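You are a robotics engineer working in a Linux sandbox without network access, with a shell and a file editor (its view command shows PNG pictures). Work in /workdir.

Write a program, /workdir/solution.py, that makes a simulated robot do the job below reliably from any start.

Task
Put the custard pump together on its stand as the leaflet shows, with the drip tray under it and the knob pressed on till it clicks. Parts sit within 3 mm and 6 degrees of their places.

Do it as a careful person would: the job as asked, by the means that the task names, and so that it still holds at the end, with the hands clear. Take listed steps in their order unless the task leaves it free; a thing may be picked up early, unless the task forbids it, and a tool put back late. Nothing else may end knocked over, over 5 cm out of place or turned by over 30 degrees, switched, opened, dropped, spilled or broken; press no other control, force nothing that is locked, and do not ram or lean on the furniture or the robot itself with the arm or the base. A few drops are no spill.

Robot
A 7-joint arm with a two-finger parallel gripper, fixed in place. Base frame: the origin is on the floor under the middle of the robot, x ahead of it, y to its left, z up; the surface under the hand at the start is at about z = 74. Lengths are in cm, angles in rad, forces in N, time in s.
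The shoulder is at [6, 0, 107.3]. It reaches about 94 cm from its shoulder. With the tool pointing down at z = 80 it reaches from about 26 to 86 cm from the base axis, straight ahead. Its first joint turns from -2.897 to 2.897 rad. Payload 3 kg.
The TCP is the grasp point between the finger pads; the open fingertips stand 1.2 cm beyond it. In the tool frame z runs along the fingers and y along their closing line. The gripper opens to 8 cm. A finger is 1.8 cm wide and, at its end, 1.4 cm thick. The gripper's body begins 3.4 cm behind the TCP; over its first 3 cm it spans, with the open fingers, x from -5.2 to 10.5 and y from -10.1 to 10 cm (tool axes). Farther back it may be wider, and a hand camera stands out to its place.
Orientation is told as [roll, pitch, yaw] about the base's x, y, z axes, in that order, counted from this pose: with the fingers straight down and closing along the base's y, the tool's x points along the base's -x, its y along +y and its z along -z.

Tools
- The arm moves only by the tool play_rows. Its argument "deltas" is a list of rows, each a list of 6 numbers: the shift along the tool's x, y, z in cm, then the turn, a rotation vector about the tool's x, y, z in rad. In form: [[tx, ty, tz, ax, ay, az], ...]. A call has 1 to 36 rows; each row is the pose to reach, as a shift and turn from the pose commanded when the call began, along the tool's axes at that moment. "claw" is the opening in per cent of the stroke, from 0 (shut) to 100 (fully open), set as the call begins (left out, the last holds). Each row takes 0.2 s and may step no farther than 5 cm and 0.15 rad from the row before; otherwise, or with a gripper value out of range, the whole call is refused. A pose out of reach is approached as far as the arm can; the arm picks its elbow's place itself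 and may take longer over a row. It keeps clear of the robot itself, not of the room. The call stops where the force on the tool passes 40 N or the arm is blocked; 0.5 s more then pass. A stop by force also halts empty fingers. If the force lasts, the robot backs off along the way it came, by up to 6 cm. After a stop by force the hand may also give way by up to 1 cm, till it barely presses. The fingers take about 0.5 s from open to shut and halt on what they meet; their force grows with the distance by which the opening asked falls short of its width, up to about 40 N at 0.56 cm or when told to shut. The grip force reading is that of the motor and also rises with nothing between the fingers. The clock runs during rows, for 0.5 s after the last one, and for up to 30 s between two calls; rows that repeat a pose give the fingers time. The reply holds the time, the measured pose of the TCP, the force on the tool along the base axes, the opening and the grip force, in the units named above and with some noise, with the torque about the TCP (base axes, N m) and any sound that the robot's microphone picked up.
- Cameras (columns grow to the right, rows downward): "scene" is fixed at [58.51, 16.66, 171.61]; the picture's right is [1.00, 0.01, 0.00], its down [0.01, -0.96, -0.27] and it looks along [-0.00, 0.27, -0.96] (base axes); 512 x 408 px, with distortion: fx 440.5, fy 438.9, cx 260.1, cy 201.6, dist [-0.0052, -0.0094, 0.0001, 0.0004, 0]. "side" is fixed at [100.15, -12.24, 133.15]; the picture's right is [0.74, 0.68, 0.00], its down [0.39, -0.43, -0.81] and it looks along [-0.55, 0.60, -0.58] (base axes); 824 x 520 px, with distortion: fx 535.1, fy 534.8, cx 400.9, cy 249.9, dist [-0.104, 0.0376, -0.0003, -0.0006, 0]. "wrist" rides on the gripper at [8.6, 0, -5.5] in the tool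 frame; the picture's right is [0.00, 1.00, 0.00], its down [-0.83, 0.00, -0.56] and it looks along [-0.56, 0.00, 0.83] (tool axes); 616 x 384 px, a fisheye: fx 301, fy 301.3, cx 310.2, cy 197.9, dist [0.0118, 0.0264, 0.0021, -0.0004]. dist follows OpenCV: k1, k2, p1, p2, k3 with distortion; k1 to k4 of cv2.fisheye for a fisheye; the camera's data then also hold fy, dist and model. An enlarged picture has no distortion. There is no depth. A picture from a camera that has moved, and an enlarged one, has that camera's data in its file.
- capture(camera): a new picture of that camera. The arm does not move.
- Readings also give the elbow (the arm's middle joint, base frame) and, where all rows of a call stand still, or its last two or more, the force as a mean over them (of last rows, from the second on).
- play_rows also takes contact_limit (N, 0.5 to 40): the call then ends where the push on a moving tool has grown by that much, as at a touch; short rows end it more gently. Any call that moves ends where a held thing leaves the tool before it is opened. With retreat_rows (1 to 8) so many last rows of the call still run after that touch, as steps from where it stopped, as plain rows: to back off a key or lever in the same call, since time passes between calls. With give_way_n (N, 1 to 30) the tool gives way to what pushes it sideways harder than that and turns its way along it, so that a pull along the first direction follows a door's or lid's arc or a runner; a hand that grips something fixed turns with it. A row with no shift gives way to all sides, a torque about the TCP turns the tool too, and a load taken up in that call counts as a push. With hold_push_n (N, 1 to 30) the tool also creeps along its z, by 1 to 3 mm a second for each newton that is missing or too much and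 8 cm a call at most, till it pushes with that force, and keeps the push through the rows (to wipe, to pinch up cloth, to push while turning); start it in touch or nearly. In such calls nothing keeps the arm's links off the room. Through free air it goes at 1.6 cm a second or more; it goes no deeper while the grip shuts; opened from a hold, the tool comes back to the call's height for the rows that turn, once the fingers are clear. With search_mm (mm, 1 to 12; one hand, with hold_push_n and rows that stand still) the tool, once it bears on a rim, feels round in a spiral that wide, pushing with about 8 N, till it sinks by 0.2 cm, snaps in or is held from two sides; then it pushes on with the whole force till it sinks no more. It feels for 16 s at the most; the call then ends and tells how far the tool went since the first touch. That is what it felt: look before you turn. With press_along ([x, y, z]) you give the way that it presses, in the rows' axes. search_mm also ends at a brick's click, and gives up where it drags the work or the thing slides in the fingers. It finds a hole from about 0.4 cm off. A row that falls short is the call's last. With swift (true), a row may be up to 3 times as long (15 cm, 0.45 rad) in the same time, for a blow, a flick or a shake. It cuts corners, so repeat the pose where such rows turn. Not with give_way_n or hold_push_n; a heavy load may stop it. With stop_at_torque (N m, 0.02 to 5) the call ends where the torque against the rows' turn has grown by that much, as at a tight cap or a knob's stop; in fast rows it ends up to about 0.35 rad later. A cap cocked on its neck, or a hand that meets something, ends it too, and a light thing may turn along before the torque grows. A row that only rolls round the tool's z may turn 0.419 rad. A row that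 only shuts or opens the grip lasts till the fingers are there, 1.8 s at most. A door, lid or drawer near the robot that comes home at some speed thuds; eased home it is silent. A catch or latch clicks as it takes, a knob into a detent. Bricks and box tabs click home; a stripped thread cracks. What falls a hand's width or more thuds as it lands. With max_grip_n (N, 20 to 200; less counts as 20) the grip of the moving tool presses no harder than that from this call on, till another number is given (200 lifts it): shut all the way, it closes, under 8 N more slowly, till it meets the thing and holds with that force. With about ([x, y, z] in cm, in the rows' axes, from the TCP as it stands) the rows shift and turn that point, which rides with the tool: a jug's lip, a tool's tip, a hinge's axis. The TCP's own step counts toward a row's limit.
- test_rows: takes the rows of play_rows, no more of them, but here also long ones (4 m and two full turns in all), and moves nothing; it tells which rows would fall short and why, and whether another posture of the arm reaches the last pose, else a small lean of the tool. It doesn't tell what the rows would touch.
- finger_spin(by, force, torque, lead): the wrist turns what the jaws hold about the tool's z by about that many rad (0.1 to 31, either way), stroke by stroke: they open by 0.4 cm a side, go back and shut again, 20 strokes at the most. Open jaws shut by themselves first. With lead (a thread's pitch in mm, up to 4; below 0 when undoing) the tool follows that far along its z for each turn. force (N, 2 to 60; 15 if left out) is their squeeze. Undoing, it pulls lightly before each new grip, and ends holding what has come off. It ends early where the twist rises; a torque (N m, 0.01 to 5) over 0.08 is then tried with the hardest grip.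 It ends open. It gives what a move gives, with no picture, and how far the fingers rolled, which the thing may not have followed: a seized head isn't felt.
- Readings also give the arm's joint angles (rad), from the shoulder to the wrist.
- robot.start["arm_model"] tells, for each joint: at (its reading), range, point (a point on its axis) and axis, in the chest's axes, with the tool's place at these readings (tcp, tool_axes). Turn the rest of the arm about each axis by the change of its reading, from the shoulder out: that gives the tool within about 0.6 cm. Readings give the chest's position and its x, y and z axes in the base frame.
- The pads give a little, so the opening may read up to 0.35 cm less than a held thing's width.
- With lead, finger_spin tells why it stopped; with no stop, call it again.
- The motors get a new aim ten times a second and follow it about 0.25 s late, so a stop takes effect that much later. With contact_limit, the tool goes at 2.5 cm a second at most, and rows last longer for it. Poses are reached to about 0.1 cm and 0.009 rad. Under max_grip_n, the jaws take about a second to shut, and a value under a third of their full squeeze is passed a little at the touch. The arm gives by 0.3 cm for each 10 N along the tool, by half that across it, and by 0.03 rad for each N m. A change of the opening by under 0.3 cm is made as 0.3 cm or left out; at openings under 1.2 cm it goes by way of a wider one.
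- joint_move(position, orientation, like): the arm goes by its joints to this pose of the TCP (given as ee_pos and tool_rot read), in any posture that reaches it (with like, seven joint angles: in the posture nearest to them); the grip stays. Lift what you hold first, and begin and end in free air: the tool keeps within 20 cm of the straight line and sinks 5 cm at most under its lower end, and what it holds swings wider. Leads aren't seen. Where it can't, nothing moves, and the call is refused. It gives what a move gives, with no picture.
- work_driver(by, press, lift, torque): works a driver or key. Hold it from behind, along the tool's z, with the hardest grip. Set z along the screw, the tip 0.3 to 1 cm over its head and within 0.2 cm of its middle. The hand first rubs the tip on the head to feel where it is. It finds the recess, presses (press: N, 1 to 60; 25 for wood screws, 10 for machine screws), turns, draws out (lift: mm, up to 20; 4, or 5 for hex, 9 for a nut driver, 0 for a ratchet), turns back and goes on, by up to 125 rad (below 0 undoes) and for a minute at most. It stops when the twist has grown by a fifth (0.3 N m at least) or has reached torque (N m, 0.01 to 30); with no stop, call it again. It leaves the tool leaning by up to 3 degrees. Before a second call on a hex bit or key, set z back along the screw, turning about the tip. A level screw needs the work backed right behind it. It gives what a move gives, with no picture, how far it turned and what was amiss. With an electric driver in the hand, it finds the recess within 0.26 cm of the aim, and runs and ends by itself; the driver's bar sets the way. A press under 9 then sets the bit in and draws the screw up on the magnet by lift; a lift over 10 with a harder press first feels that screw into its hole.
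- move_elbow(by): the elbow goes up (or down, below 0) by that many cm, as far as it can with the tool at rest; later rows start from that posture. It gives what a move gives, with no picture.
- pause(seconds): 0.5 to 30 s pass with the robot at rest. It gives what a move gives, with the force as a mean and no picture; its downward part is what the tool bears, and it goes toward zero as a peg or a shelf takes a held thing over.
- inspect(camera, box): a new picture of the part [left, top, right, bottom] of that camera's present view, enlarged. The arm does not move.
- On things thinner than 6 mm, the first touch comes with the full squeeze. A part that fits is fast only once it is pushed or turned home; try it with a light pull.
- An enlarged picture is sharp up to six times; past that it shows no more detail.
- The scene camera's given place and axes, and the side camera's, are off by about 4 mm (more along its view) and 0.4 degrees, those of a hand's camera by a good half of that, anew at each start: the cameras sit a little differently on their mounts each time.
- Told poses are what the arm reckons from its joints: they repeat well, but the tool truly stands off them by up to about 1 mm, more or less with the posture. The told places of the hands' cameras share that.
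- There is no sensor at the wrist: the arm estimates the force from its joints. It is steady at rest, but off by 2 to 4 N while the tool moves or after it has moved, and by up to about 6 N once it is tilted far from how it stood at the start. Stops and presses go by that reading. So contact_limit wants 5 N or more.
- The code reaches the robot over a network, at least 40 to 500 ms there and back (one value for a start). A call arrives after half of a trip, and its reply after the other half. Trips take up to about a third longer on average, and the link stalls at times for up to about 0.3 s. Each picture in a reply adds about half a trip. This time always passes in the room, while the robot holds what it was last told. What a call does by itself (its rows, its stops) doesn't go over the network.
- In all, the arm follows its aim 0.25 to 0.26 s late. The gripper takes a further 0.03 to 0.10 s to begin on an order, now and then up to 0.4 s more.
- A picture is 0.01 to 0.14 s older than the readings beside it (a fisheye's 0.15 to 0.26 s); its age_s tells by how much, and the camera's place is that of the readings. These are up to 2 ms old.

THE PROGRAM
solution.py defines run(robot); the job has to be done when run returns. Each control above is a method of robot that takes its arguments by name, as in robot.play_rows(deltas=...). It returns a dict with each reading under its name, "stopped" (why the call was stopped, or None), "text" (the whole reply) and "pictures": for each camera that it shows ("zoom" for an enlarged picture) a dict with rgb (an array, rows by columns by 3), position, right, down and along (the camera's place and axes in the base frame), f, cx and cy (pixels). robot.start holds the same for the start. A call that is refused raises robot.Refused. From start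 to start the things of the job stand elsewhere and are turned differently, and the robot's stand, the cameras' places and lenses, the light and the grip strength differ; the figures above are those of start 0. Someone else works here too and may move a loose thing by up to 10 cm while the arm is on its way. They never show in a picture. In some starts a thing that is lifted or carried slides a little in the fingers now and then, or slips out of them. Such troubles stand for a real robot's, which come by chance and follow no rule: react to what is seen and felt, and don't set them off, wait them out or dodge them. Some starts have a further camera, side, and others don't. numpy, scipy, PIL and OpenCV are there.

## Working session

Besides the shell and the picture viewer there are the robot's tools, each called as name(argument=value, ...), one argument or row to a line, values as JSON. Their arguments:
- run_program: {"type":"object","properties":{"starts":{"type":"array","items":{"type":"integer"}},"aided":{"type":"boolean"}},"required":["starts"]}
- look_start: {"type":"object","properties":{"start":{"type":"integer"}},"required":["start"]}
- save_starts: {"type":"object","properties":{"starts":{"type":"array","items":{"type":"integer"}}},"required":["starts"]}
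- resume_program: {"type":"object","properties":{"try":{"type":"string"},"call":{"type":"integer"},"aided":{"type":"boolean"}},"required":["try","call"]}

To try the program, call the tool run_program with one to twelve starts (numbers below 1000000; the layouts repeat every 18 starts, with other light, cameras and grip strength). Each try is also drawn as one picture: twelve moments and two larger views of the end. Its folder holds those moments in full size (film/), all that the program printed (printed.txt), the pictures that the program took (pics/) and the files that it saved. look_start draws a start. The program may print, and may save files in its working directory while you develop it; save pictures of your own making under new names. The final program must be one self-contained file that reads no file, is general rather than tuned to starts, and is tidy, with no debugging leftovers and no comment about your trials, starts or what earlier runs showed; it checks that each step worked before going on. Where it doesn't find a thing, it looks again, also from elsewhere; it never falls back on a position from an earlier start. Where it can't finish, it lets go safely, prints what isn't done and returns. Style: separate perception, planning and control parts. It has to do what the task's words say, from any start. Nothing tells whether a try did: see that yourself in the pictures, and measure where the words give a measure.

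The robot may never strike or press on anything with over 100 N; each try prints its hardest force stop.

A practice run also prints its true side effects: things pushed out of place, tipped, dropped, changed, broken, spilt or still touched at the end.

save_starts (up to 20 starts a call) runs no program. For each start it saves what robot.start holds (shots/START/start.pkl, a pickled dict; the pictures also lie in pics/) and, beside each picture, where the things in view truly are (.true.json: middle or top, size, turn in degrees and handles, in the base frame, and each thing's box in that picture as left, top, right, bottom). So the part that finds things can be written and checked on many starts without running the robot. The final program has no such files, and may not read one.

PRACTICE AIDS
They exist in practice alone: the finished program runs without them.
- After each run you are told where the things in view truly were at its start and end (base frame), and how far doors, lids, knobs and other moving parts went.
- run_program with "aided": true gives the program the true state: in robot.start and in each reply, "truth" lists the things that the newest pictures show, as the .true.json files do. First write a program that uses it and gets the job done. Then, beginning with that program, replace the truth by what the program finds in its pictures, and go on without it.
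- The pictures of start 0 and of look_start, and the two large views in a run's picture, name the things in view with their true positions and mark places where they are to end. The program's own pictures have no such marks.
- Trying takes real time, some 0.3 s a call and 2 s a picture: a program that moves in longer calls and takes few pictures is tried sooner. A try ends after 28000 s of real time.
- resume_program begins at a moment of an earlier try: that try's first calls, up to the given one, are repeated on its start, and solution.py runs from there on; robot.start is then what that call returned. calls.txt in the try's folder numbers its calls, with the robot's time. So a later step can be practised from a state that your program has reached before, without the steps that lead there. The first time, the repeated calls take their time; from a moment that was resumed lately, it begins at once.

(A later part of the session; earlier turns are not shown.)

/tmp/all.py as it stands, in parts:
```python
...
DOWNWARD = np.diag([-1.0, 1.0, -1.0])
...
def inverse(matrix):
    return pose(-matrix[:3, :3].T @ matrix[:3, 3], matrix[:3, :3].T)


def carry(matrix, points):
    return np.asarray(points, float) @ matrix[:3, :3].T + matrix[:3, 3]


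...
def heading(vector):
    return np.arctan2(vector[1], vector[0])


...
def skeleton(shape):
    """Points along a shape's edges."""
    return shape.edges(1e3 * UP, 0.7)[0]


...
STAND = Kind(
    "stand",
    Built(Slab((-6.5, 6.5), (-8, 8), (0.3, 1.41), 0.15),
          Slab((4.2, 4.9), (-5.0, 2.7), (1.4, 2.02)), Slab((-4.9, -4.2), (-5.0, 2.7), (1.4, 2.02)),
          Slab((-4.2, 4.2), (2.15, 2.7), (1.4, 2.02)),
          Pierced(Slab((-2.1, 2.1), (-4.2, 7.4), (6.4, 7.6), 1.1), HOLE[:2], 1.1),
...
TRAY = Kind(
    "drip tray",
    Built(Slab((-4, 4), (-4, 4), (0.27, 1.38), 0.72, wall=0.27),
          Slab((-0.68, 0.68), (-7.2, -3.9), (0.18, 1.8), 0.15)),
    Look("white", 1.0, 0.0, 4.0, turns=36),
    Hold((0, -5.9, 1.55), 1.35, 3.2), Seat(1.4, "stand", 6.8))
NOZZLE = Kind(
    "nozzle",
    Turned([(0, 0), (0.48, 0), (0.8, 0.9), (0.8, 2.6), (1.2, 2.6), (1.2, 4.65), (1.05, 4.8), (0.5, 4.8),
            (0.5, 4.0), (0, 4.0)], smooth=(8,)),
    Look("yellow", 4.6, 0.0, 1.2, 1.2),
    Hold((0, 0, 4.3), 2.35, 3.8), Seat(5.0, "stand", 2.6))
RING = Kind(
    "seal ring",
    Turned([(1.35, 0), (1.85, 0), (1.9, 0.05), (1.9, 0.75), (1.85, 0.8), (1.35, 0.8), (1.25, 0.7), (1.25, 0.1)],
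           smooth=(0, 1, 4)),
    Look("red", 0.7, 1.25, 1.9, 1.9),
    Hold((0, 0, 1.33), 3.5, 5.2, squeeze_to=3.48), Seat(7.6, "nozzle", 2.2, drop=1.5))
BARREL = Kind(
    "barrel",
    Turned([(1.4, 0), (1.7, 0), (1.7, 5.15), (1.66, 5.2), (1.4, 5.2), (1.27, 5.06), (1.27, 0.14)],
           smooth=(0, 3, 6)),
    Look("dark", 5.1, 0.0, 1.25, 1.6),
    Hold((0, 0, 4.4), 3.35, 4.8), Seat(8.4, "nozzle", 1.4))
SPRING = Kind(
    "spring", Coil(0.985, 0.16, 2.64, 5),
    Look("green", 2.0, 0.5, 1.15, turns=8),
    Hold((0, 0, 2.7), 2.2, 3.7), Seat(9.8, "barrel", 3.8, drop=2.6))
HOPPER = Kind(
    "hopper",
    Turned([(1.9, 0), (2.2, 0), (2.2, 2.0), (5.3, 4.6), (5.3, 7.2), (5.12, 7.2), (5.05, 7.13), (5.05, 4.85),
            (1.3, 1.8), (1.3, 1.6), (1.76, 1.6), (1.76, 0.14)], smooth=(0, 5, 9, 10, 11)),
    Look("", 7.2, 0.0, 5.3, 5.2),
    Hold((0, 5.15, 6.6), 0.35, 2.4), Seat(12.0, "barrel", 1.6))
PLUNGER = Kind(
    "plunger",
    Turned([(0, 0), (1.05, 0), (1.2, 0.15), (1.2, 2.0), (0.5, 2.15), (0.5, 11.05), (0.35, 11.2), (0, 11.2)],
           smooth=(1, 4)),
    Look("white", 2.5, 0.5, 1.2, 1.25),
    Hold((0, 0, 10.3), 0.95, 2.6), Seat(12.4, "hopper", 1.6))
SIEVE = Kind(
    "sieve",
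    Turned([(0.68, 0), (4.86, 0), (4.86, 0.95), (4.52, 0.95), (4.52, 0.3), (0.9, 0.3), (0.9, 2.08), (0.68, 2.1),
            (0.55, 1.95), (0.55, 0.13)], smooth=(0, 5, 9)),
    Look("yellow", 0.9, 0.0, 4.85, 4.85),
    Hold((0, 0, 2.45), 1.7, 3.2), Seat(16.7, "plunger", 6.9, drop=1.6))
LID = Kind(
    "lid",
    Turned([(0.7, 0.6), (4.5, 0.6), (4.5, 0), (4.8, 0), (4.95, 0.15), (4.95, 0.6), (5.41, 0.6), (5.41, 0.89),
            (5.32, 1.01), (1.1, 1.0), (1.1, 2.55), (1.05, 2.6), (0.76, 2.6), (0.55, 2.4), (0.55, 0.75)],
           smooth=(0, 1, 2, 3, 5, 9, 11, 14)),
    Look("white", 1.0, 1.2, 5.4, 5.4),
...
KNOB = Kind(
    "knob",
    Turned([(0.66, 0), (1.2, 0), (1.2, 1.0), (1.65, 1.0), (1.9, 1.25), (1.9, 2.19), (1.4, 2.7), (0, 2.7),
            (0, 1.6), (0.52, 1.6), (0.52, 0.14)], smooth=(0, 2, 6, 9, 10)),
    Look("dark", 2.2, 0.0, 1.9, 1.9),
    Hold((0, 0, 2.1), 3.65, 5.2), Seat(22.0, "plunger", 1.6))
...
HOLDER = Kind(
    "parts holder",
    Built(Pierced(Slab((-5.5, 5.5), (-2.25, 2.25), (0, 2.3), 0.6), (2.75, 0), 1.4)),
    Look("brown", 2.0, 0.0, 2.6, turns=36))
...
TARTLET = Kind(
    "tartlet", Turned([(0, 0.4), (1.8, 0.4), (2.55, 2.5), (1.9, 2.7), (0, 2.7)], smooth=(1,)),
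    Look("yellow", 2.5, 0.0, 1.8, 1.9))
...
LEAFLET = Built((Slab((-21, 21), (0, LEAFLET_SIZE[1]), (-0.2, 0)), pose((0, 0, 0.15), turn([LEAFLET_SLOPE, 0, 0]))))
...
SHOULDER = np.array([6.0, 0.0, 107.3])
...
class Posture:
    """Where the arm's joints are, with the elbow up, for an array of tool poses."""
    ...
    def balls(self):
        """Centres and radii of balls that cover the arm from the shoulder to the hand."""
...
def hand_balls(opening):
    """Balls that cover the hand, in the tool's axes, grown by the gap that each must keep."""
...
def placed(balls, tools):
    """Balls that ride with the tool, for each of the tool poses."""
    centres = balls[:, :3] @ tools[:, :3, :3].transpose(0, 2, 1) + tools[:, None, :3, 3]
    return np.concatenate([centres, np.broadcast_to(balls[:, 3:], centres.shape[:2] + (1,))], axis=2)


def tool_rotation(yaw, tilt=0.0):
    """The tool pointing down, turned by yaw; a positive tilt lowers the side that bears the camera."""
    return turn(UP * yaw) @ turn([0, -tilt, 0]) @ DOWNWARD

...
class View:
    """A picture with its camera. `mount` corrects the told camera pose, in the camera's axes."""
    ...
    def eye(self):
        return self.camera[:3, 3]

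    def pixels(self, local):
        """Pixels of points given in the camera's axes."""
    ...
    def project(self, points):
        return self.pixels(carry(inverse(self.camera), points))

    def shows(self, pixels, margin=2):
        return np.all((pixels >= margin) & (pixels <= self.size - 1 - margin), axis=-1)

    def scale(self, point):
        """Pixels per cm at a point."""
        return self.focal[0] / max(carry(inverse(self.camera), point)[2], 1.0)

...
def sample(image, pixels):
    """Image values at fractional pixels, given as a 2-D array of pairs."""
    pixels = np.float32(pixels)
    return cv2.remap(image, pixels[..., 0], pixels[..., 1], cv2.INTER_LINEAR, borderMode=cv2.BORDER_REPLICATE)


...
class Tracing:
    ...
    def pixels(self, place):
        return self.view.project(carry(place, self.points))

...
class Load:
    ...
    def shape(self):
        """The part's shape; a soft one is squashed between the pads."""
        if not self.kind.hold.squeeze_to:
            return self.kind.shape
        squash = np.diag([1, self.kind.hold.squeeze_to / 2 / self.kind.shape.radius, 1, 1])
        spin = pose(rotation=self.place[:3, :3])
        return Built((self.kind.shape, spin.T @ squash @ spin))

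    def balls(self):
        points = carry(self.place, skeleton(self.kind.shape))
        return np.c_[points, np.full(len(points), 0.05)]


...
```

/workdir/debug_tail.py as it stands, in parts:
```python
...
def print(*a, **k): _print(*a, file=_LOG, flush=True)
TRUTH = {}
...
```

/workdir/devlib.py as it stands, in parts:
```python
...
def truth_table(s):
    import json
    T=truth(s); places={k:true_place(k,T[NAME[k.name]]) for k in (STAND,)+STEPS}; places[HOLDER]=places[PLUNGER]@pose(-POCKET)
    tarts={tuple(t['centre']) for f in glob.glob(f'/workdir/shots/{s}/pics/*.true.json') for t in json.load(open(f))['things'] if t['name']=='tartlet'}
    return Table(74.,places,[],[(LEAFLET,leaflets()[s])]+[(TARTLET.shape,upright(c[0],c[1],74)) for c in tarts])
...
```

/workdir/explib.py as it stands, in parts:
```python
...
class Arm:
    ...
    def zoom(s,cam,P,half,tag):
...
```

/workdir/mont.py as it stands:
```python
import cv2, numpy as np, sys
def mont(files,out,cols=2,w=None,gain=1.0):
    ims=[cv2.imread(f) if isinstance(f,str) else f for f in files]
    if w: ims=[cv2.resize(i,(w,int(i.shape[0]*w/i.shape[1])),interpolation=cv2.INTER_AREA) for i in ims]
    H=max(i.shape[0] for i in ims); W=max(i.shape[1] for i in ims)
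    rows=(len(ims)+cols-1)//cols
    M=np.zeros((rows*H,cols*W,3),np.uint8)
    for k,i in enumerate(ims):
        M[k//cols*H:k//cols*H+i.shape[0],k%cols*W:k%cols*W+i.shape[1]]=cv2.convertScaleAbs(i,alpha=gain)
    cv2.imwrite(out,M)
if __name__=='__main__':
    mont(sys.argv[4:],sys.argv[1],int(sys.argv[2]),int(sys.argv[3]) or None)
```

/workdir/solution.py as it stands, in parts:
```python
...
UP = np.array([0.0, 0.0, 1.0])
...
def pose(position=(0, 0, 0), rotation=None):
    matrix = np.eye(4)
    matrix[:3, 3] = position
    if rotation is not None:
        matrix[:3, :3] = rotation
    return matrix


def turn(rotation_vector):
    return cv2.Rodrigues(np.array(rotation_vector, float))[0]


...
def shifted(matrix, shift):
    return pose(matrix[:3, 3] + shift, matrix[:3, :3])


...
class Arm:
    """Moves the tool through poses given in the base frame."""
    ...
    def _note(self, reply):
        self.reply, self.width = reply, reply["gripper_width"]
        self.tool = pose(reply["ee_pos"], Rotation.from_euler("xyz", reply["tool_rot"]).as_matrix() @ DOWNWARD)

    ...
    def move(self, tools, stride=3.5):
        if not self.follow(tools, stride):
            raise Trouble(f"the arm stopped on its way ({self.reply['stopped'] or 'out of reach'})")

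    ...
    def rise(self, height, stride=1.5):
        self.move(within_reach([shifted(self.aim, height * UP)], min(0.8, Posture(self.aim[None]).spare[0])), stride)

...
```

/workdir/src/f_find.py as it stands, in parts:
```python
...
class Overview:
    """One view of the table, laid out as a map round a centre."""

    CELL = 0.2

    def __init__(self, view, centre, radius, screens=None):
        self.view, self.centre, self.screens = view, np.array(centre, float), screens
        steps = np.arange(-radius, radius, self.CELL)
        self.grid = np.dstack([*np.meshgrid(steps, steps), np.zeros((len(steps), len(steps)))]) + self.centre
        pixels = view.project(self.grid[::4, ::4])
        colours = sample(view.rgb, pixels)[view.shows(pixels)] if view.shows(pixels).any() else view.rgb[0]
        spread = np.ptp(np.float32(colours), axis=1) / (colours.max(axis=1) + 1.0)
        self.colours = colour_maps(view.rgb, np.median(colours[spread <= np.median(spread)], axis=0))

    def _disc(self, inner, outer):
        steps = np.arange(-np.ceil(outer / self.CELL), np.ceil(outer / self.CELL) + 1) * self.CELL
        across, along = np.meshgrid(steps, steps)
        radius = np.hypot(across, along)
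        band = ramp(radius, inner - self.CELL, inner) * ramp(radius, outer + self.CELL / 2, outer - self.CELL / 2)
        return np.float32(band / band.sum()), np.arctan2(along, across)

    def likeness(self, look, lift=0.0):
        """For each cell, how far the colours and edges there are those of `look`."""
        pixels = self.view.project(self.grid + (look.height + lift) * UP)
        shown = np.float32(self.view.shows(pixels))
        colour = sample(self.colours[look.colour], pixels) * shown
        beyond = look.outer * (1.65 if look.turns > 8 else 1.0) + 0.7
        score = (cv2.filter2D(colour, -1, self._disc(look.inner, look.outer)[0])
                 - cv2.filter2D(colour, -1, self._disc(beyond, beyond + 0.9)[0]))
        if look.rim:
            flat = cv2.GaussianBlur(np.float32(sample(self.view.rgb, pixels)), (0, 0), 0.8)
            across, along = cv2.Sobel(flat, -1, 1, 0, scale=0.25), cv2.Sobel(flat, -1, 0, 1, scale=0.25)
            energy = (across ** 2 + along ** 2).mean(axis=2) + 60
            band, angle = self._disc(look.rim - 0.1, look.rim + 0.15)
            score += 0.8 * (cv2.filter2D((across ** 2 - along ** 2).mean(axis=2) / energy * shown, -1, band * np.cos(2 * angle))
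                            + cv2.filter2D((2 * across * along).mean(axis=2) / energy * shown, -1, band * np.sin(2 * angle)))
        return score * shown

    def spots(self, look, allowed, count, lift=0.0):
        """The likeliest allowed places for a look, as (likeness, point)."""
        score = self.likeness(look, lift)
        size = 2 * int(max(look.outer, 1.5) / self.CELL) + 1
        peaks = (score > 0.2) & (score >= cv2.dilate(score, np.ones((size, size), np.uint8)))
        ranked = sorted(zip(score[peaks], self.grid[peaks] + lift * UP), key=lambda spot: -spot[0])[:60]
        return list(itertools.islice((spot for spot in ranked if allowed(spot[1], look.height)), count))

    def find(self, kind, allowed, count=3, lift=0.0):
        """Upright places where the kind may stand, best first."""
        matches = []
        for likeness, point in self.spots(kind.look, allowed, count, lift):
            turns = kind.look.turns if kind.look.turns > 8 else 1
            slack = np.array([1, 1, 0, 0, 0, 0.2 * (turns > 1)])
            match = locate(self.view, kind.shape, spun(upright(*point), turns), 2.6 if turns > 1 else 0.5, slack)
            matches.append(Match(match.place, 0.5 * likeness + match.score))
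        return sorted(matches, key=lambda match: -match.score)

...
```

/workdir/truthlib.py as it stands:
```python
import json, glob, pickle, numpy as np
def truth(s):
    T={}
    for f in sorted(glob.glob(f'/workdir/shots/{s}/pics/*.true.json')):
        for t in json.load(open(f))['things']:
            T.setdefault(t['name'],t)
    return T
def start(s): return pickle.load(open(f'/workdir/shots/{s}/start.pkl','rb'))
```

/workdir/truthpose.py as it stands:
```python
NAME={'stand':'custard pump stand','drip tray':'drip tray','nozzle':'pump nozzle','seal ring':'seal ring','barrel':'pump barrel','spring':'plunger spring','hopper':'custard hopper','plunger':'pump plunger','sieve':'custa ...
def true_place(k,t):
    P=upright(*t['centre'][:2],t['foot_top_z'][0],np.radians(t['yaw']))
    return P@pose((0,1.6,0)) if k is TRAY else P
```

View /tmp/a.png

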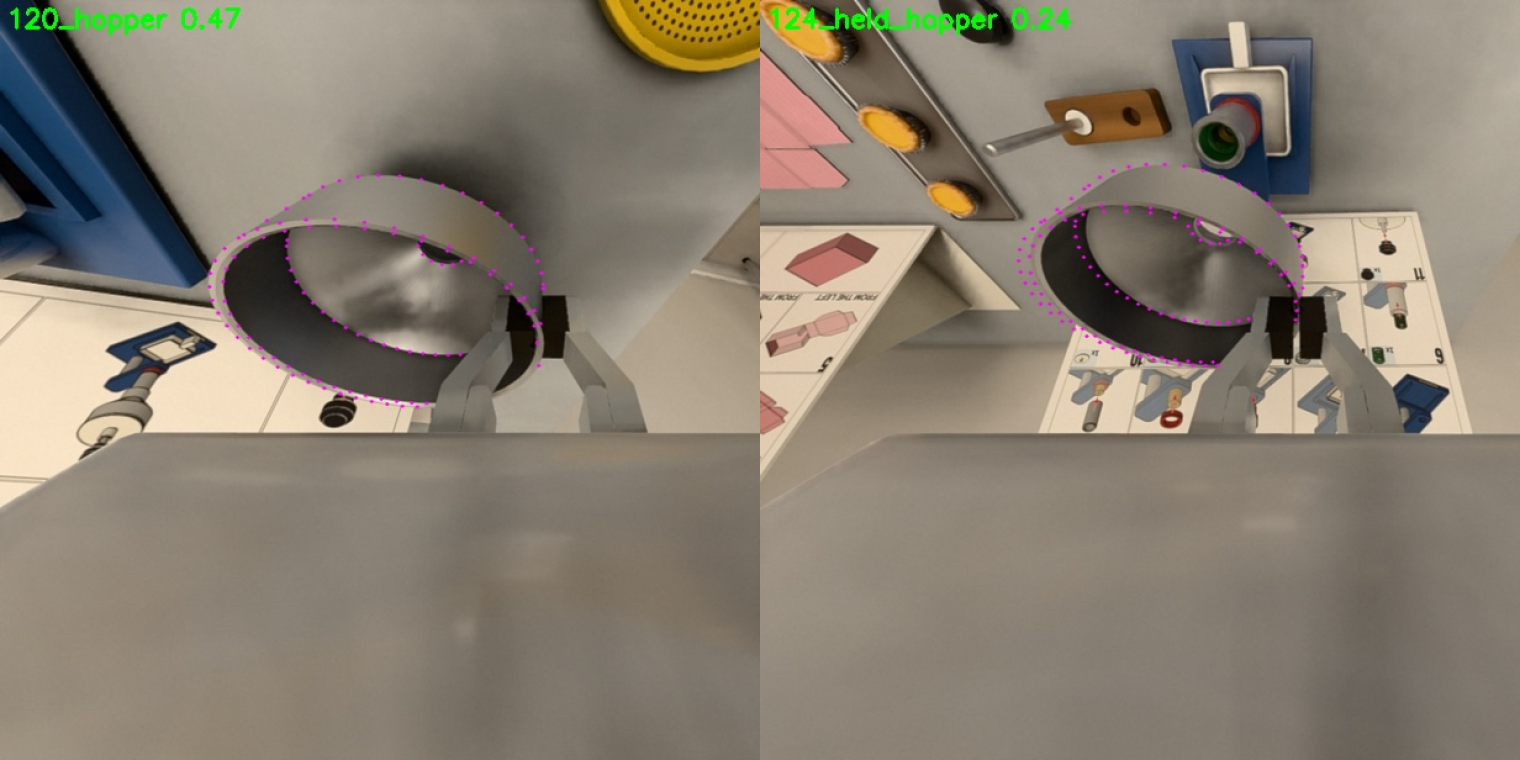

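```bash
cd /workdir && grep -n -A14 "FIT hopper" runs/010*/log.txt | cut -c1-200; cat runs/010*/calls.txt | tail -12 | cut -c1-200; python3 - <<'E'
import json
for t in json.load(open('/workdir/shots/1/pics/000_scene.true.json'))['things']:
    print(t)
E
```

```text
155:FIT hopper (after #112)
156-PICK hopper (after #112)
157-  #113 play_[1] {'claw': 30.0} t169 [57.5, 42.97, 96.07] F[-0.6, 1.5, -0.6] w2.38/0 q3=0.21 
158-  #114 joint[0]  t170 [38.54, 62.24, 96.15] F[-1.1, 1.0, 0.2] w2.38/0 q3=0.02 
159-  #115 play_[6]  t172 [38.47, 62.24, 87.58] F[-1.6, 0.9, 0.9] w2.38/0 q3=0.02 
160-  #116 inspect wrist
161-   standing hopper 0.39 moved [ 0.59 -0.02 -0.04] err [ 0.01 -0.07 -0.04] tilt 0.0/0
162-  #117 play_[5]  t174 [39.06, 62.16, 85.04] F[-1.4, 1.6, 1.5] w2.38/0 q3=0.02 
163-  #118 play_[12] {'contact_limit': 7} t177 [39.07, 62.18, 80.51] F[-1.8, 0.0, 1.0] w2.38/0 q3=0.03 
164-  #119 play_[1] {'claw': 0.0} t178 [39.1, 62.2, 80.55] F[-0.7, 0.2, 0.7] w0.26/28 q3=0.03 
165-  #120 inspect wrist
166-   standing hopper 0.47 moved [-0.12 -0.05 -0.05] err [ 0.09 -0.02 -0.09] tilt 0.0/0
167-  #121 play_[6]  t180 [39.06, 62.17, 83.96] F[-0.6, -0.3, -1.2] w0.23/28 q3=0.03 
168-  #122 play_[14]  t184 [56.69, 49.35, 98.18] F[-1.6, 1.1, 0.1] w0.23/28 q3=-0.08 
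169-MEASURE_BASE hopper (after #122)
117 174.1 s play_rows
118 177.1 s play_rows
119 178.1 s play_rows
120 178.1 s inspect
121 180.2 s play_rows
122 183.7 s play_rows
123 183.7 s inspect
124 184.3 s inspect
125 186.3 s play_rows
126 187.9 s play_rows
127 189.9 s play_rows
128 191.3 s play_rows
{'name': 'custard pump stand', 'centre': [58.8, 44.6, 77.8], 'size': [13.0, 16.0, 7.6], 'yaw': -45.0, 'tilt': 0, 'foot_top_z': [74.0, 81.6], 'box': [249, 102, 314, 182]}
{'name': 'drip tray', 'centre': [48.2, 29.8, 74.9], 'size': [8.0, 11.2, 1.8], 'yaw': -65.0, 'tilt': 0, 'foot_top_z': [74.0, 75.8], 'box': [285, 192, 327, 245]}
{'name': 'pump nozzle', 'centre': [49.0, 50.4, 76.4], 'size': [2.4, 2.4, 4.8], 'yaw': -123.0, 'tilt': 0, 'foot_top_z': [74.0, 78.8], 'box': [228, 152, 240, 166]}
{'name': 'seal ring', 'centre': [62.2, 25.5, 74.4], 'size': [3.8, 3.8, 0.8], 'yaw': -151.0, 'tilt': 0, 'foot_top_z': [74.0, 74.8], 'box': [348, 175, 366, 192]}
{'name': 'pump barrel', 'centre': [83.4, 30.3, 76.6], 'size': [3.4, 3.4, 5.2], 'yaw': 99.0, 'tilt': 0, 'foot_top_z': [74.0, 79.2], 'box': [385, 87, 406, 110]}
{'name': 'plunger spring', 'centre': [62.5, 16.6, 75.3], 'size': [2.3, 2.2, 2.6], 'yaw': 162.0, 'tilt': 0, 'foot_top_z': [74.0, 76.6], 'box': [385, 199, 397, 211]}
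{'name': 'custard hopper', 'centre': [43.6, 59.8, 77.6], 'size': [10.6, 10.6, 7.2], 'yaw': -59.0, 'tilt': 0, 'foot_top_z': [74.0, 81.2], 'box': [159, 123, 209, 174]}
{'name': 'pump plunger', 'centre': [70.6, 31.3, 80.1], 'size': [2.4, 2.4, 11.2], 'yaw': -40.0, 'tilt': 0, 'foot_top_z': [74.5, 85.7], 'box': [353, 121, 371, 144]}
{'name': 'custard sieve', 'centre': [27.2, 54.1, 75.0], 'size': [9.7, 9.7, 2.1], 'yaw': -74.0, 'tilt': 0, 'foot_top_z': [74.0, 76.1], 'box': [138, 205, 182, 249]}
{'name': 'hopper lid', 'centre': [37.4, 40.5, 75.3], 'size': [10.8, 10.8, 2.6], 'yaw': -93.0, 'tilt': 0, 'foot_top_z': [74.0, 76.6], 'box': [213, 204, 261, 253]}
{'name': 'plunger knob', 'centre': [68.5, 21.3, 75.3], 'size': [3.8, 3.8, 2.7], 'yaw': -179.0, 'tilt': 0, 'foot_top_z': [74.0, 76.7], 'box': [381, 163, 399, 180]}
{'name': 'tartlet', 'centre': [73.8, 5.2, 75.5], 'size': [5.0, 5.2, 2.3], 'yaw': 135.0, 'tilt': 0, 'foot_top_z': [74.4, 76.7], 'box': [451, 184, 476, 208]}
{'name': 'tartlet', 'centre': [79.8, 11.2, 75.5], 'size': [5.0, 5.2, 2.3], 'yaw': -175.0, 'tilt': 0, 'foot_top_z': [74.4, 76.7], 'box': [443, 149, 468, 172]}
```

```bash
cd /workdir && cat > mkexp.sh <<'E'
#!/bin/bash
cd /workdir; cat src/*.py truthpose.py debug_tail.py > solution.py; cat >> solution.py <<F

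$(cat $1)
F
python3 -c "import ast;ast.parse(open('solution.py').read())"
E
chmod +x mkexp.sh; cat > /tmp/e.py <<'E'
def _run(robot):
    arm=Arm(robot)
    def see(tag):
        robot.inspect(camera='wrist',box=[130,20,490,380]); t=TRUTH['custard hopper']
        print('   >>',tag,'rel',np.array(t['centre'])-arm.tool[:3,3],t['tilt'],arm.width)
    see('gripped')
    arm.rise(3.5,.8); see('lifted')
    for i in range(3):
        arm._note(robot.pause(seconds=2)); see('pause')
    arm.rise(8); see('up')
    arm.move([shifted(arm.aim,[5,-5,0])]); see('side')
    arm.move([shifted(arm.aim,[-5,5,0])]); see('back')
    arm.move([pose(arm.aim[:3,3],turn(UP*.8)@arm.aim[:3,:3])]); see('turn')
    for i in range(3):
        arm._note(robot.pause(seconds=5)); see('pause5')
E
./mkexp.sh /tmp/e.py
```

```text
(no output)
```

resume_program(
  try="010_start1",
  call=119,
  aided=true,
)

```text
start 1: the program ran to its end; ended at 214 s after 23 calls; force stops 0; side effects: cp hopper is still touched; picture: runs/011_start1/film.png
truly, at the start (base frame, cm): custard pump stand middle [58.8, 44.6, 77.8], turned -45.0 degrees; drip tray middle [48.2, 29.8, 74.9], turned -65.0 degrees; pump nozzle middle [49.0, 50.4, 76.4], turned -123.0 degrees; seal ring middle [62.2, 25.5, 74.4], turned -151.0 degrees; pump barrel middle [83.4, 30.3, 76.6], turned 99.0 degrees; plunger spring middle [62.5, 16.6, 75.3], turned 162.0 degrees; custard hopper middle [43.6, 59.8, 77.6], turned -59.0 degrees; pump plunger middle [70.6, 31.3, 80.1], turned -40.0 degrees; custard sieve middle [27.2, 54.1, 75.0], turned -74.0 degrees; hopper lid middle [37.4, 40.5, 75.3], turned -93.0 degrees; plunger knob middle [68.5, 21.3, 75.3], turned -179.0 degrees; tartlet middle [73.8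, 5.2, 75.5], turned 135.0 degrees; tartlet middle [79.8, 11.2, 75.5], turned -175.0 degrees
truly, at the end (base frame, cm): custard pump stand middle [58.8, 44.6, 77.8], turned -45.0 degrees; drip tray middle [56.3, 42.3, 76.9], turned -43.0 degrees; pump nozzle middle [57.4, 43.1, 81.4], turned -179.0 degrees; seal ring middle [57.4, 43.1, 82.0], turned -124.0 degrees; pump barrel middle [57.4, 43.1, 85.0], turned 120.0 degrees; plunger spring middle [57.5, 43.1, 85.1], turned -164.0 degrees; custard hopper middle [43.8, 63.6, 88.0], turned -17.0 degrees; pump plunger middle [70.6, 31.3, 80.1], turned -40.0 degrees; custard sieve middle [27.2, 54.1, 75.0], turned -74.0 degrees; hopper lid middle [37.4, 40.5, 75.3], turned -93.0 degrees; plunger knob middle [68.5, 21.3, 75.3], turned -179.0 degrees; custard pump leaflet middle [73.5, 59.9, 87.3], turned -44.0 degrees; pump parts holder middle [68.4, 33.1, 75.1], turned -40.0 degrees
```

```bash
cd /workdir && cut -c1-150 runs/011*/log.txt | grep -v inspect; python3 mont.py /tmp/a.png 4 400 $(ls runs/011*/pics/*zoom.png | tail -12)
```

```text
   >> gripped rel [ 4.3  -2.5  -2.94] 0 0.26
  #2 play_[6]  t180 [39.03, 62.2, 84.03] F[0.4, -1.0, 2.1] w0.30/31 q3=0.03 
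   >> lifted rel [ 3.97 -2.4  -4.53] 7 0.3
  #4 pause[0] {'seconds': 2} t183 [39.06, 62.18, 84.03] F[-0.5, -0.3, -0.9] w0.20/28 q3=0.03 
   >> pause rel [ 4.24 -2.48 -4.13] 3 0.2
  #6 pause[0] {'seconds': 2} t185 [39.06, 62.18, 84.03] F[-0.5, -0.2, -0.9] w0.20/28 q3=0.03 
   >> pause rel [ 4.14 -2.48 -4.13] 3 0.2
  #8 pause[0] {'seconds': 2} t188 [39.06, 62.18, 84.03] F[-0.5, -0.3, -1.0] w0.20/28 q3=0.03 
   >> pause rel [ 4.14 -2.48 -4.13] 3 0.2
  #10 play_[9]  t190 [39.06, 62.18, 92.07] F[-1.4, 0.8, -0.4] w0.20/28 q3=0.04 
   >> up rel [ 4.14 -2.48 -4.07] 3 0.2
  #12 play_[6]  t192 [44.11, 57.17, 92.07] F[-1.7, 1.7, -2.5] w0.20/28 q3=0.03 
   >> side rel [ 4.19 -2.47 -4.07] 3 0.2
  #14 play_[6]  t194 [39.04, 62.19, 92.07] F[-0.4, 1.3, -0.8] w0.20/28 q3=0.05 
   >> back rel [ 4.16 -2.49 -4.07] 3 0.2
  #16 play_[11]  t197 [39.06, 62.18, 92.09] F[-0.4, 1.3, -1.2] w0.20/28 q3=0.17 
   >> turn rel [ 4.74  1.42 -4.09] 3 0.2
  #18 pause[0] {'seconds': 5} t203 [39.06, 62.19, 92.08] F[-0.4, 1.3, -1.2] w0.20/28 q3=0.17 
   >> pause5 rel [ 4.74  1.41 -4.08] 3 0.2
  #20 pause[0] {'seconds': 5} t208 [39.06, 62.19, 92.08] F[-0.5, 1.4, -1.2] w0.20/28 q3=0.17 
   >> pause5 rel [ 4.74  1.41 -4.08] 3 0.2
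  #22 pause[0] {'seconds': 5} t214 [39.06, 62.19, 92.08] F[-0.5, 1.4, -1.2] w0.20/28 q3=0.17 
   >> pause5 rel [ 4.74  1.41 -4.08] 3 0.2
real time 39 cpu 1
```

View /tmp/a.png

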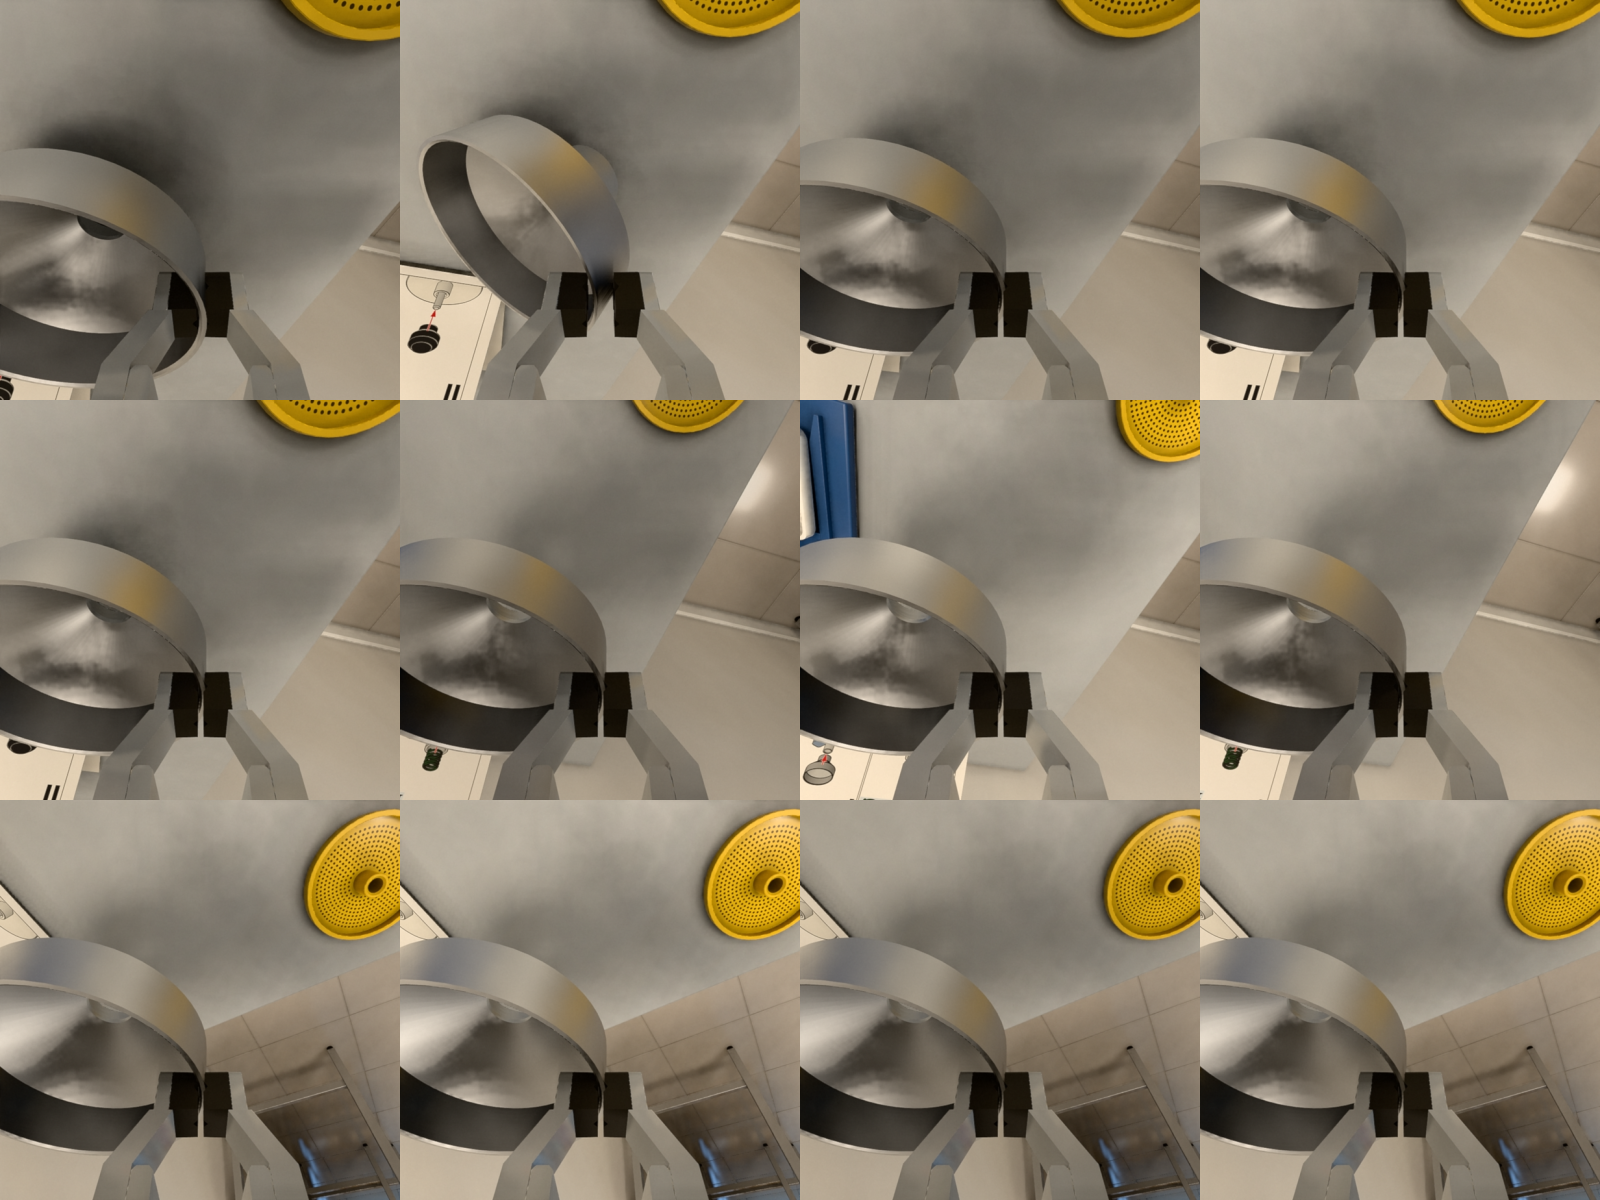

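```bash
cd /workdir && cat > /tmp/t.py <<'E'
exec(open('/workdir/devlib.py').read())
for s in range(18):
    st=start(s); T=truth_table(s); v=View(st['pictures']['scene'])
    c=v.eye+v.camera[:3,2]*(74-v.eye[2])/v.camera[2,2]
    P=np.array([p[:3,3] for k,p in T.places.items()]); d=P-SHOULDER
    az=np.arctan2(d[:,1],d[:,0]); r=np.hypot(d[:,0],d[:,1])
    print(s,st['chest position'],'eye',v.eye.round(),'axis',c[:2].round(),'mean',P.mean(0)[:2].round(),'far %.0f'%np.linalg.norm(P-c,axis=1).max(),'az %.2f %.2f'%(az.min(),az.max()),'r %.0f %.0f'%(r.min(),r.max()),'tcp az %.2f r %.0f z %.0f'%(heading(st['ee_pos']-SHOULDER),np.hypot(*(st['ee_pos']-SHOULDER)[:2]),st['ee_pos'][2]))
print(start(0)['arm_model'])
import json
for f in glob.glob('/workdir/runs/00[2-6]*/pics/*zoom.json')[:400]:
    d=json.load(open(f))
    if d['position'][2]>150: print(f,d,cv2.imread(f[:-4]+'png').shape); break
E
python3 /tmp/t.py; python3 mont.py /tmp/a.png 6 330 $(for s in $(seq 0 17); do echo shots/$s/pics/000_scene.png; done)
```

```text
0 [0.0, 0.0, 107.31] eye [ 59.  17. 172.] axis [58. 44.] mean [57. 35.] far 32 az 0.22 1.18 r 45 77 tcp az 0.56 r 43 z 105
1 [0.0, 0.0, 107.3] eye [ 28.  27. 178.] axis [45. 41.] mean [57. 36.] far 40 az 0.29 1.20 r 51 83 tcp az 0.01 r 43 z 101
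2 [0.01, 0.0, 107.29] eye [ 34.  14. 218.] axis [52. 45.] mean [53. 41.] far 29 az 0.31 1.21 r 53 77 tcp az 1.63 r 51 z 109
3 [-0.0, -0.01, 107.3] eye [ 15.  42. 176.] axis [53. 42.] mean [63. 38.] far 36 az 0.33 1.17 r 56 89 tcp az 0.38 r 35 z 109
4 [-0.0, -0.0, 107.31] eye [  4.  34. 172.] axis [21. 52.] mean [39. 50.] far 40 az 0.64 1.60 r 42 77 tcp az 0.77 r 48 z 110
5 [0.01, 0.01, 107.31] eye [ 49.   6. 172.] axis [53. 36.] mean [63. 26.] far 36 az 0.13 1.00 r 48 80 tcp az 1.10 r 44 z 99
6 [0.0, 0.0, 107.31] eye [ 42.  17. 171.] axis [48. 43.] mean [57. 32.] far 39 az 0.14 1.06 r 47 80 tcp az 0.03 r 45 z 109
7 [-0.01, -0.01, 107.29] eye [ 49.  22. 176.] axis [49. 42.] mean [59. 44.] far 32 az 0.34 1.22 r 52 83 tcp az 0.42 r 48 z 100
8 [-0.0, -0.01, 107.29] eye [ 43.  11. 177.] axis [49. 40.] mean [58. 32.] far 37 az 0.18 1.14 r 43 81 tcp az 0.94 r 52 z 105
9 [-0.01, 0.01, 107.31] eye [ 26.  43. 170.] axis [53. 41.] mean [64. 34.] far 32 az 0.19 1.06 r 50 83 tcp az 0.40 r 38 z 106
10 [-0.0, 0.02, 107.29] eye [ 48.   5. 176.] axis [48. 38.] mean [64. 28.] far 41 az 0.12 1.05 r 49 83 tcp az -0.30 r 43 z 104
11 [-0.0, -0.02, 107.3] eye [ 51.  67. 171.] axis [51. 26.] mean [54. 26.] far 39 az 0.09 1.16 r 42 72 tcp az 0.51 r 45 z 109
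12 [0.02, 0.0, 107.29] eye [ 24.  13. 173.] axis [42. 36.] mean [47. 34.] far 33 az 0.30 1.19 r 40 72 tcp az 1.30 r 45 z 107
13 [0.01, 0.0, 107.31] eye [ 46.  11. 172.] axis [64. 33.] mean [67. 25.] far 33 az 0.02 0.91 r 46 84 tcp az 0.79 r 44 z 103
14 [-0.0, -0.0, 107.31] eye [ 37.  28. 179.] axis [47. 45.] mean [56. 37.] far 38 az 0.19 1.20 r 53 77 tcp az 0.71 r 44 z 104
15 [-0.01, -0.0, 107.31] eye [ 69. -29. 175.] axis [ 57. -11.] mean [ 61. -25.] far 38 az -0.75 0.14 r 42 80 tcp az -0.47 r 42 z 109
16 [0.0, 0.01, 107.31] eye [ 52.  47. 183.] axis [44. 38.] mean [56. 38.] far 40 az 0.30 1.27 r 50 87 tcp az 0.04 r 37 z 105
17 [-0.0, 0.02, 107.29] eye [ 43.  16. 172.] axis [72. 30.] mean [69. 27.] far 32 az 0.14 0.88 r 53 85 tcp az 0.55 r 41 z 105
{'at': [0.53337, -0.31835, 0.02793, 2.47278, 0.01047, 0.98751, 0.55414], 'range': [[-2.86234, 2.86234], [-1.72788, 1.72788], [-2.86234, 2.86234], [0.10472, 3.03687], [-2.86234, 2.86234], [-0.57596, 3.12414], [-3.64774, 2.07694]], 'point': [[6.0, 0.0, 0.0], [6.0, 0.0, 0.0], [-2.52, -5.03, 30.01], [4.11, -0.85, 32.59], [35.18, 18.48, 18.31], [35.18, 18.48, 18.31], [42.65, 23.11, 7.6]], 'axis': [[0.0, 0.0, 1.0], [-0.5085, 0.8611, 0.0], [-0.2695, -0.1591, 0.9498], [-0.5312, 0.8472, -0.0088], [0.7095, 0.4391, -0.5512], [-0.5263, 0.8503, 0.0], [-0.0005, -0.0003, -1.0]], 'slides': [False, False, False, False, False, False, False], 'tcp': [42.65, 23.11, -2.4], 'tool_axes': [[-1.0, -0.0001, 0.0005], [-0.0001, 1.0, -0.0003], [-0.0005, -0.0003, -1.0]]}
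/workdir/runs/002_start0/pics/013_zoom.json {'position': [58.51, 16.66, 171.61], 'right': [0.9999, 0.0112, 0.0], 'down': [0.0108, -0.9627, -0.2704], 'along': [-0.003, 0.2704, -0.9627], 'f': 2239.0, 'cx': 129.2, 'cy': 1030.1, 'age_s': 0.036} (410, 512, 3)
```

View /tmp/a.png

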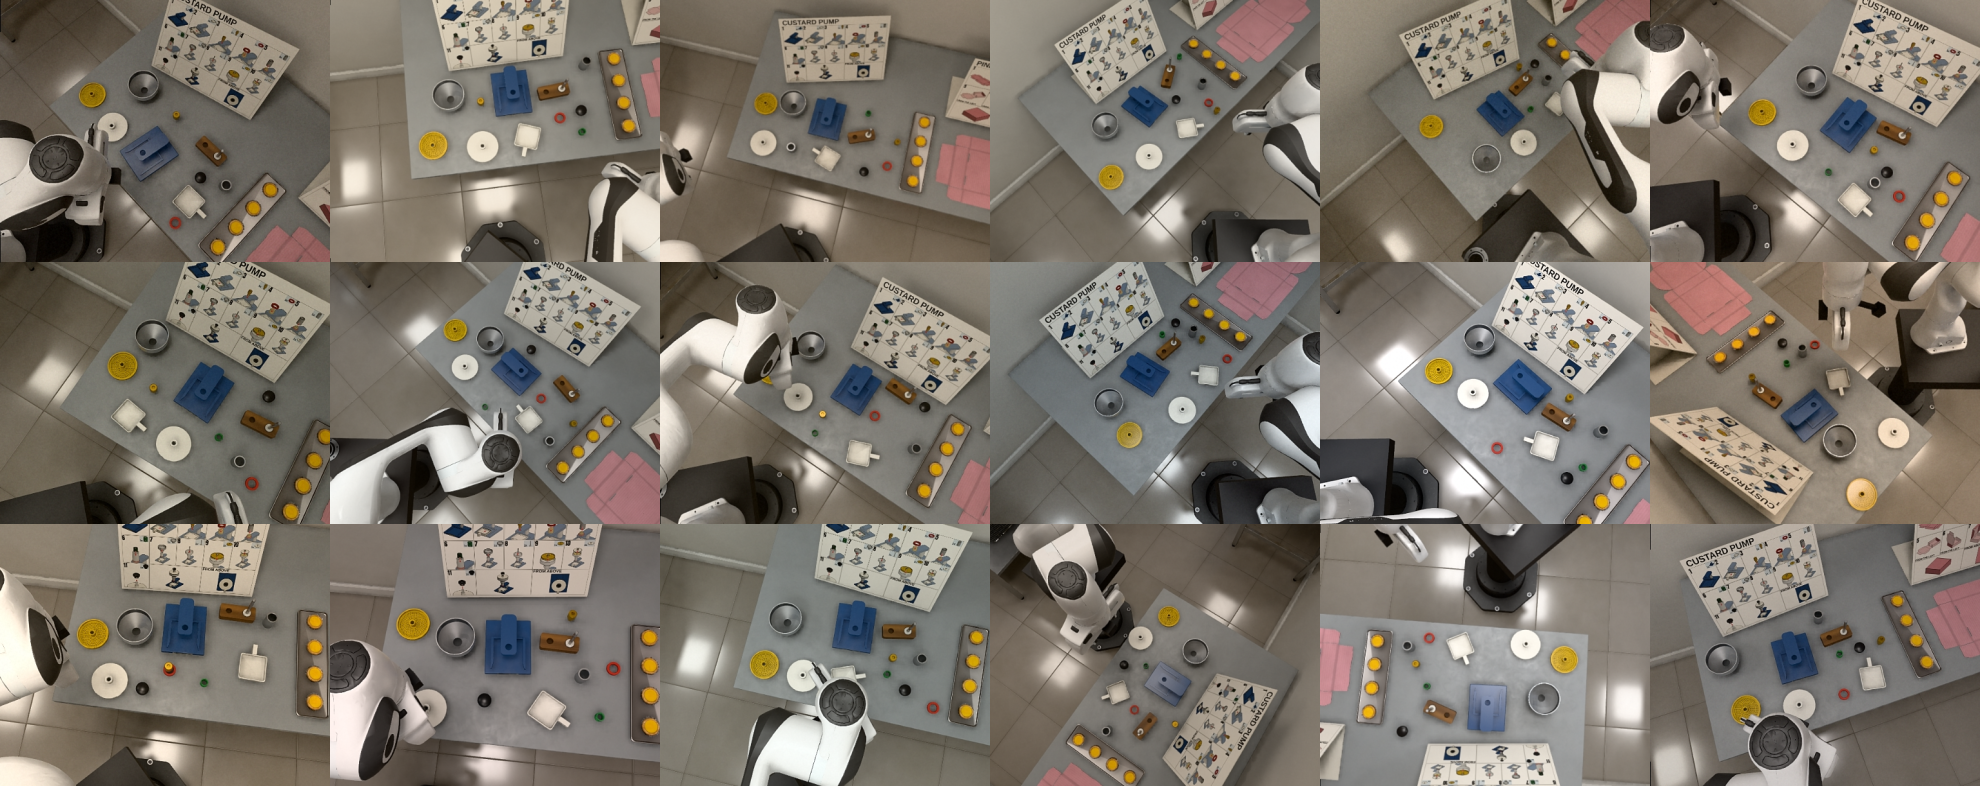

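```bash
cd /workdir && cp -r src /tmp/src_bak1 && python3 - <<'E'
import re
p='src/f_find.py'; s=open(p).read()
s=s.replace('''    """One view of the table, laid out as a map round a centre."""

    CELL = 0.2

    def __init__(self, view, centre, radius, screens=None):
        self.view, self.centre, self.screens = view, np.array(centre, float), screens
        steps = np.arange(-radius, radius, self.CELL)
        self.grid = np.dstack([*np.meshgrid(steps, steps), np.zeros((len(steps), len(steps)))]) + self.centre
''','''    """One view of the table, laid out as a map round a centre."""

    CELL = 0.2

    def __init__(self, view, centre, radius):
        self.view, self.open = view, np.ones(view.rgb.shape[:2], np.float32)
        steps = np.arange(-radius, radius, self.CELL)
        self.grid = np.dstack([*np.meshgrid(steps, steps), np.zeros((len(steps), len(steps)))]) + centre
''')
s=s.replace('''    def _disc(self, inner, outer):''','''    def cover(self, shape, place):
        """Leaves the outline of a known thing out of later searches."""
        local = carry(inverse(self.view.camera) @ place, skeleton(shape))
        if np.sum(local[:, 2] > 1) > 2:
            cv2.fillConvexPoly(self.open, cv2.convexHull(np.int32(self.view.pixels(local[local[:, 2] > 1]))), 0)

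    def cover_balls(self, balls):
        for ball in balls:
            centre = np.int32(self.view.project(ball[:3])).tolist()
            cv2.circle(self.open, centre, int(ball[3] * self.view.scale(ball[:3])) + 1, 0, -1)

    def _disc(self, inner, outer):''')
s=s.replace('''        shown = np.float32(self.view.shows(pixels))
        colour''','''        shown = sample(self.open, pixels) * self.view.shows(pixels)
        colour''')
s=s.replace('''        return score * shown

    def spots(self, look, allowed, count, lift=0.0):
        """The likeliest allowed places for a look, as (likeness, point)."""''','''        return score * self.view.shows(pixels)

    def spots(self, look, count, lift=0.0):
        """The likeliest places for a look, as (likeness, point)."""''')
s=s.replace('''        ranked = sorted(zip(score[peaks], self.grid[peaks] + lift * UP), key=lambda spot: -spot[0])[:60]
        return list(itertools.islice((spot for spot in ranked if allowed(spot[1], look.height)), count))

    def find(self, kind, allowed, count=3, lift=0.0):''','''        return sorted(zip(score[peaks], self.grid[peaks] + lift * UP), key=lambda spot: -spot[0])[:count]

    def find(self, kind, count=3, lift=0.0):''')
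s=s.replace("self.spots(kind.look, allowed, count, lift)","self.spots(kind.look, count, lift)")
open(p,'w').write(s)
E
cat > test_find.py <<'E'
exec(open('/workdir/devlib.py').read())
cam=sys.argv[1]
for s in map(int,sys.argv[2:]):
    st=start(s); T=truth_table(s); v=View(st['pictures'][cam]); t0=time.time()
    c=T.places[STAND][:3,3]
    o=Overview(v,c,46)
    tool=pose(st['ee_pos'],Rotation.from_euler("xyz",st["tool_rot"]).as_matrix()@DOWNWARD)
    o.cover_balls(Posture(tool[None]).balls()[0]); o.cover_balls(placed(hand_balls(8.),tool[None])[0])
    o.cover(LEAFLET,T.others[0][1]); out=[]
    for k in (STAND,SIEVE,LID,TARTLET,HOLDER,HOPPER,TRAY,RING,SPRING,KNOB,NOZZLE,BARREL):
        ms=o.find(k,6 if k is TARTLET else 3)
        if k is TARTLET:
            tt=[p for sh,p in T.others[1:]]
            ok=[min(np.linalg.norm((m.place-p)[:2,3]) for p in tt)<2 for m in ms]
            out.append('tart '+','.join('%.0f%s'%(m.score*100,'' if g else 'x') for m,g in zip(ms,ok)))
            for m in ms:
                if m.score>.72: o.cover(k.shape,m.place)
            continue
        ok=[np.linalg.norm((m.place-T.places[k])[:2,3])<2 for m in ms]
        out.append('%s %.0f/%.0f'%(k.name.split()[-1][:4],100*max([m.score for m,g in zip(ms,ok) if g],default=0),100*max([m.score for m,g in zip(ms,ok) if not g],default=0)))
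        if any(ok) and k is not RING: o.cover(k.shape,ms[ok.index(True)].place)
        if k is HOLDER: o.cover(PLUNGER.shape,T.places[PLUNGER])
    print(s,' '.join(out),'%.1fs'%(time.time()-t0))
E
python3 test_find.py scene $(seq 0 17)
```

```text
Traceback (most recent call last):
  File "/workdir/test_find.py", line 14, in <module>
    ok=[min(np.linalg.norm((m.place-p)[:2,3]) for p in tt)<2 for m in ms]
        ~~~^^^^^^^^^^^^^^^^^^^^^^^^^^^^^^^^^^^^^^^^^^^^^^^
ValueError: min() iterable argument is empty
```

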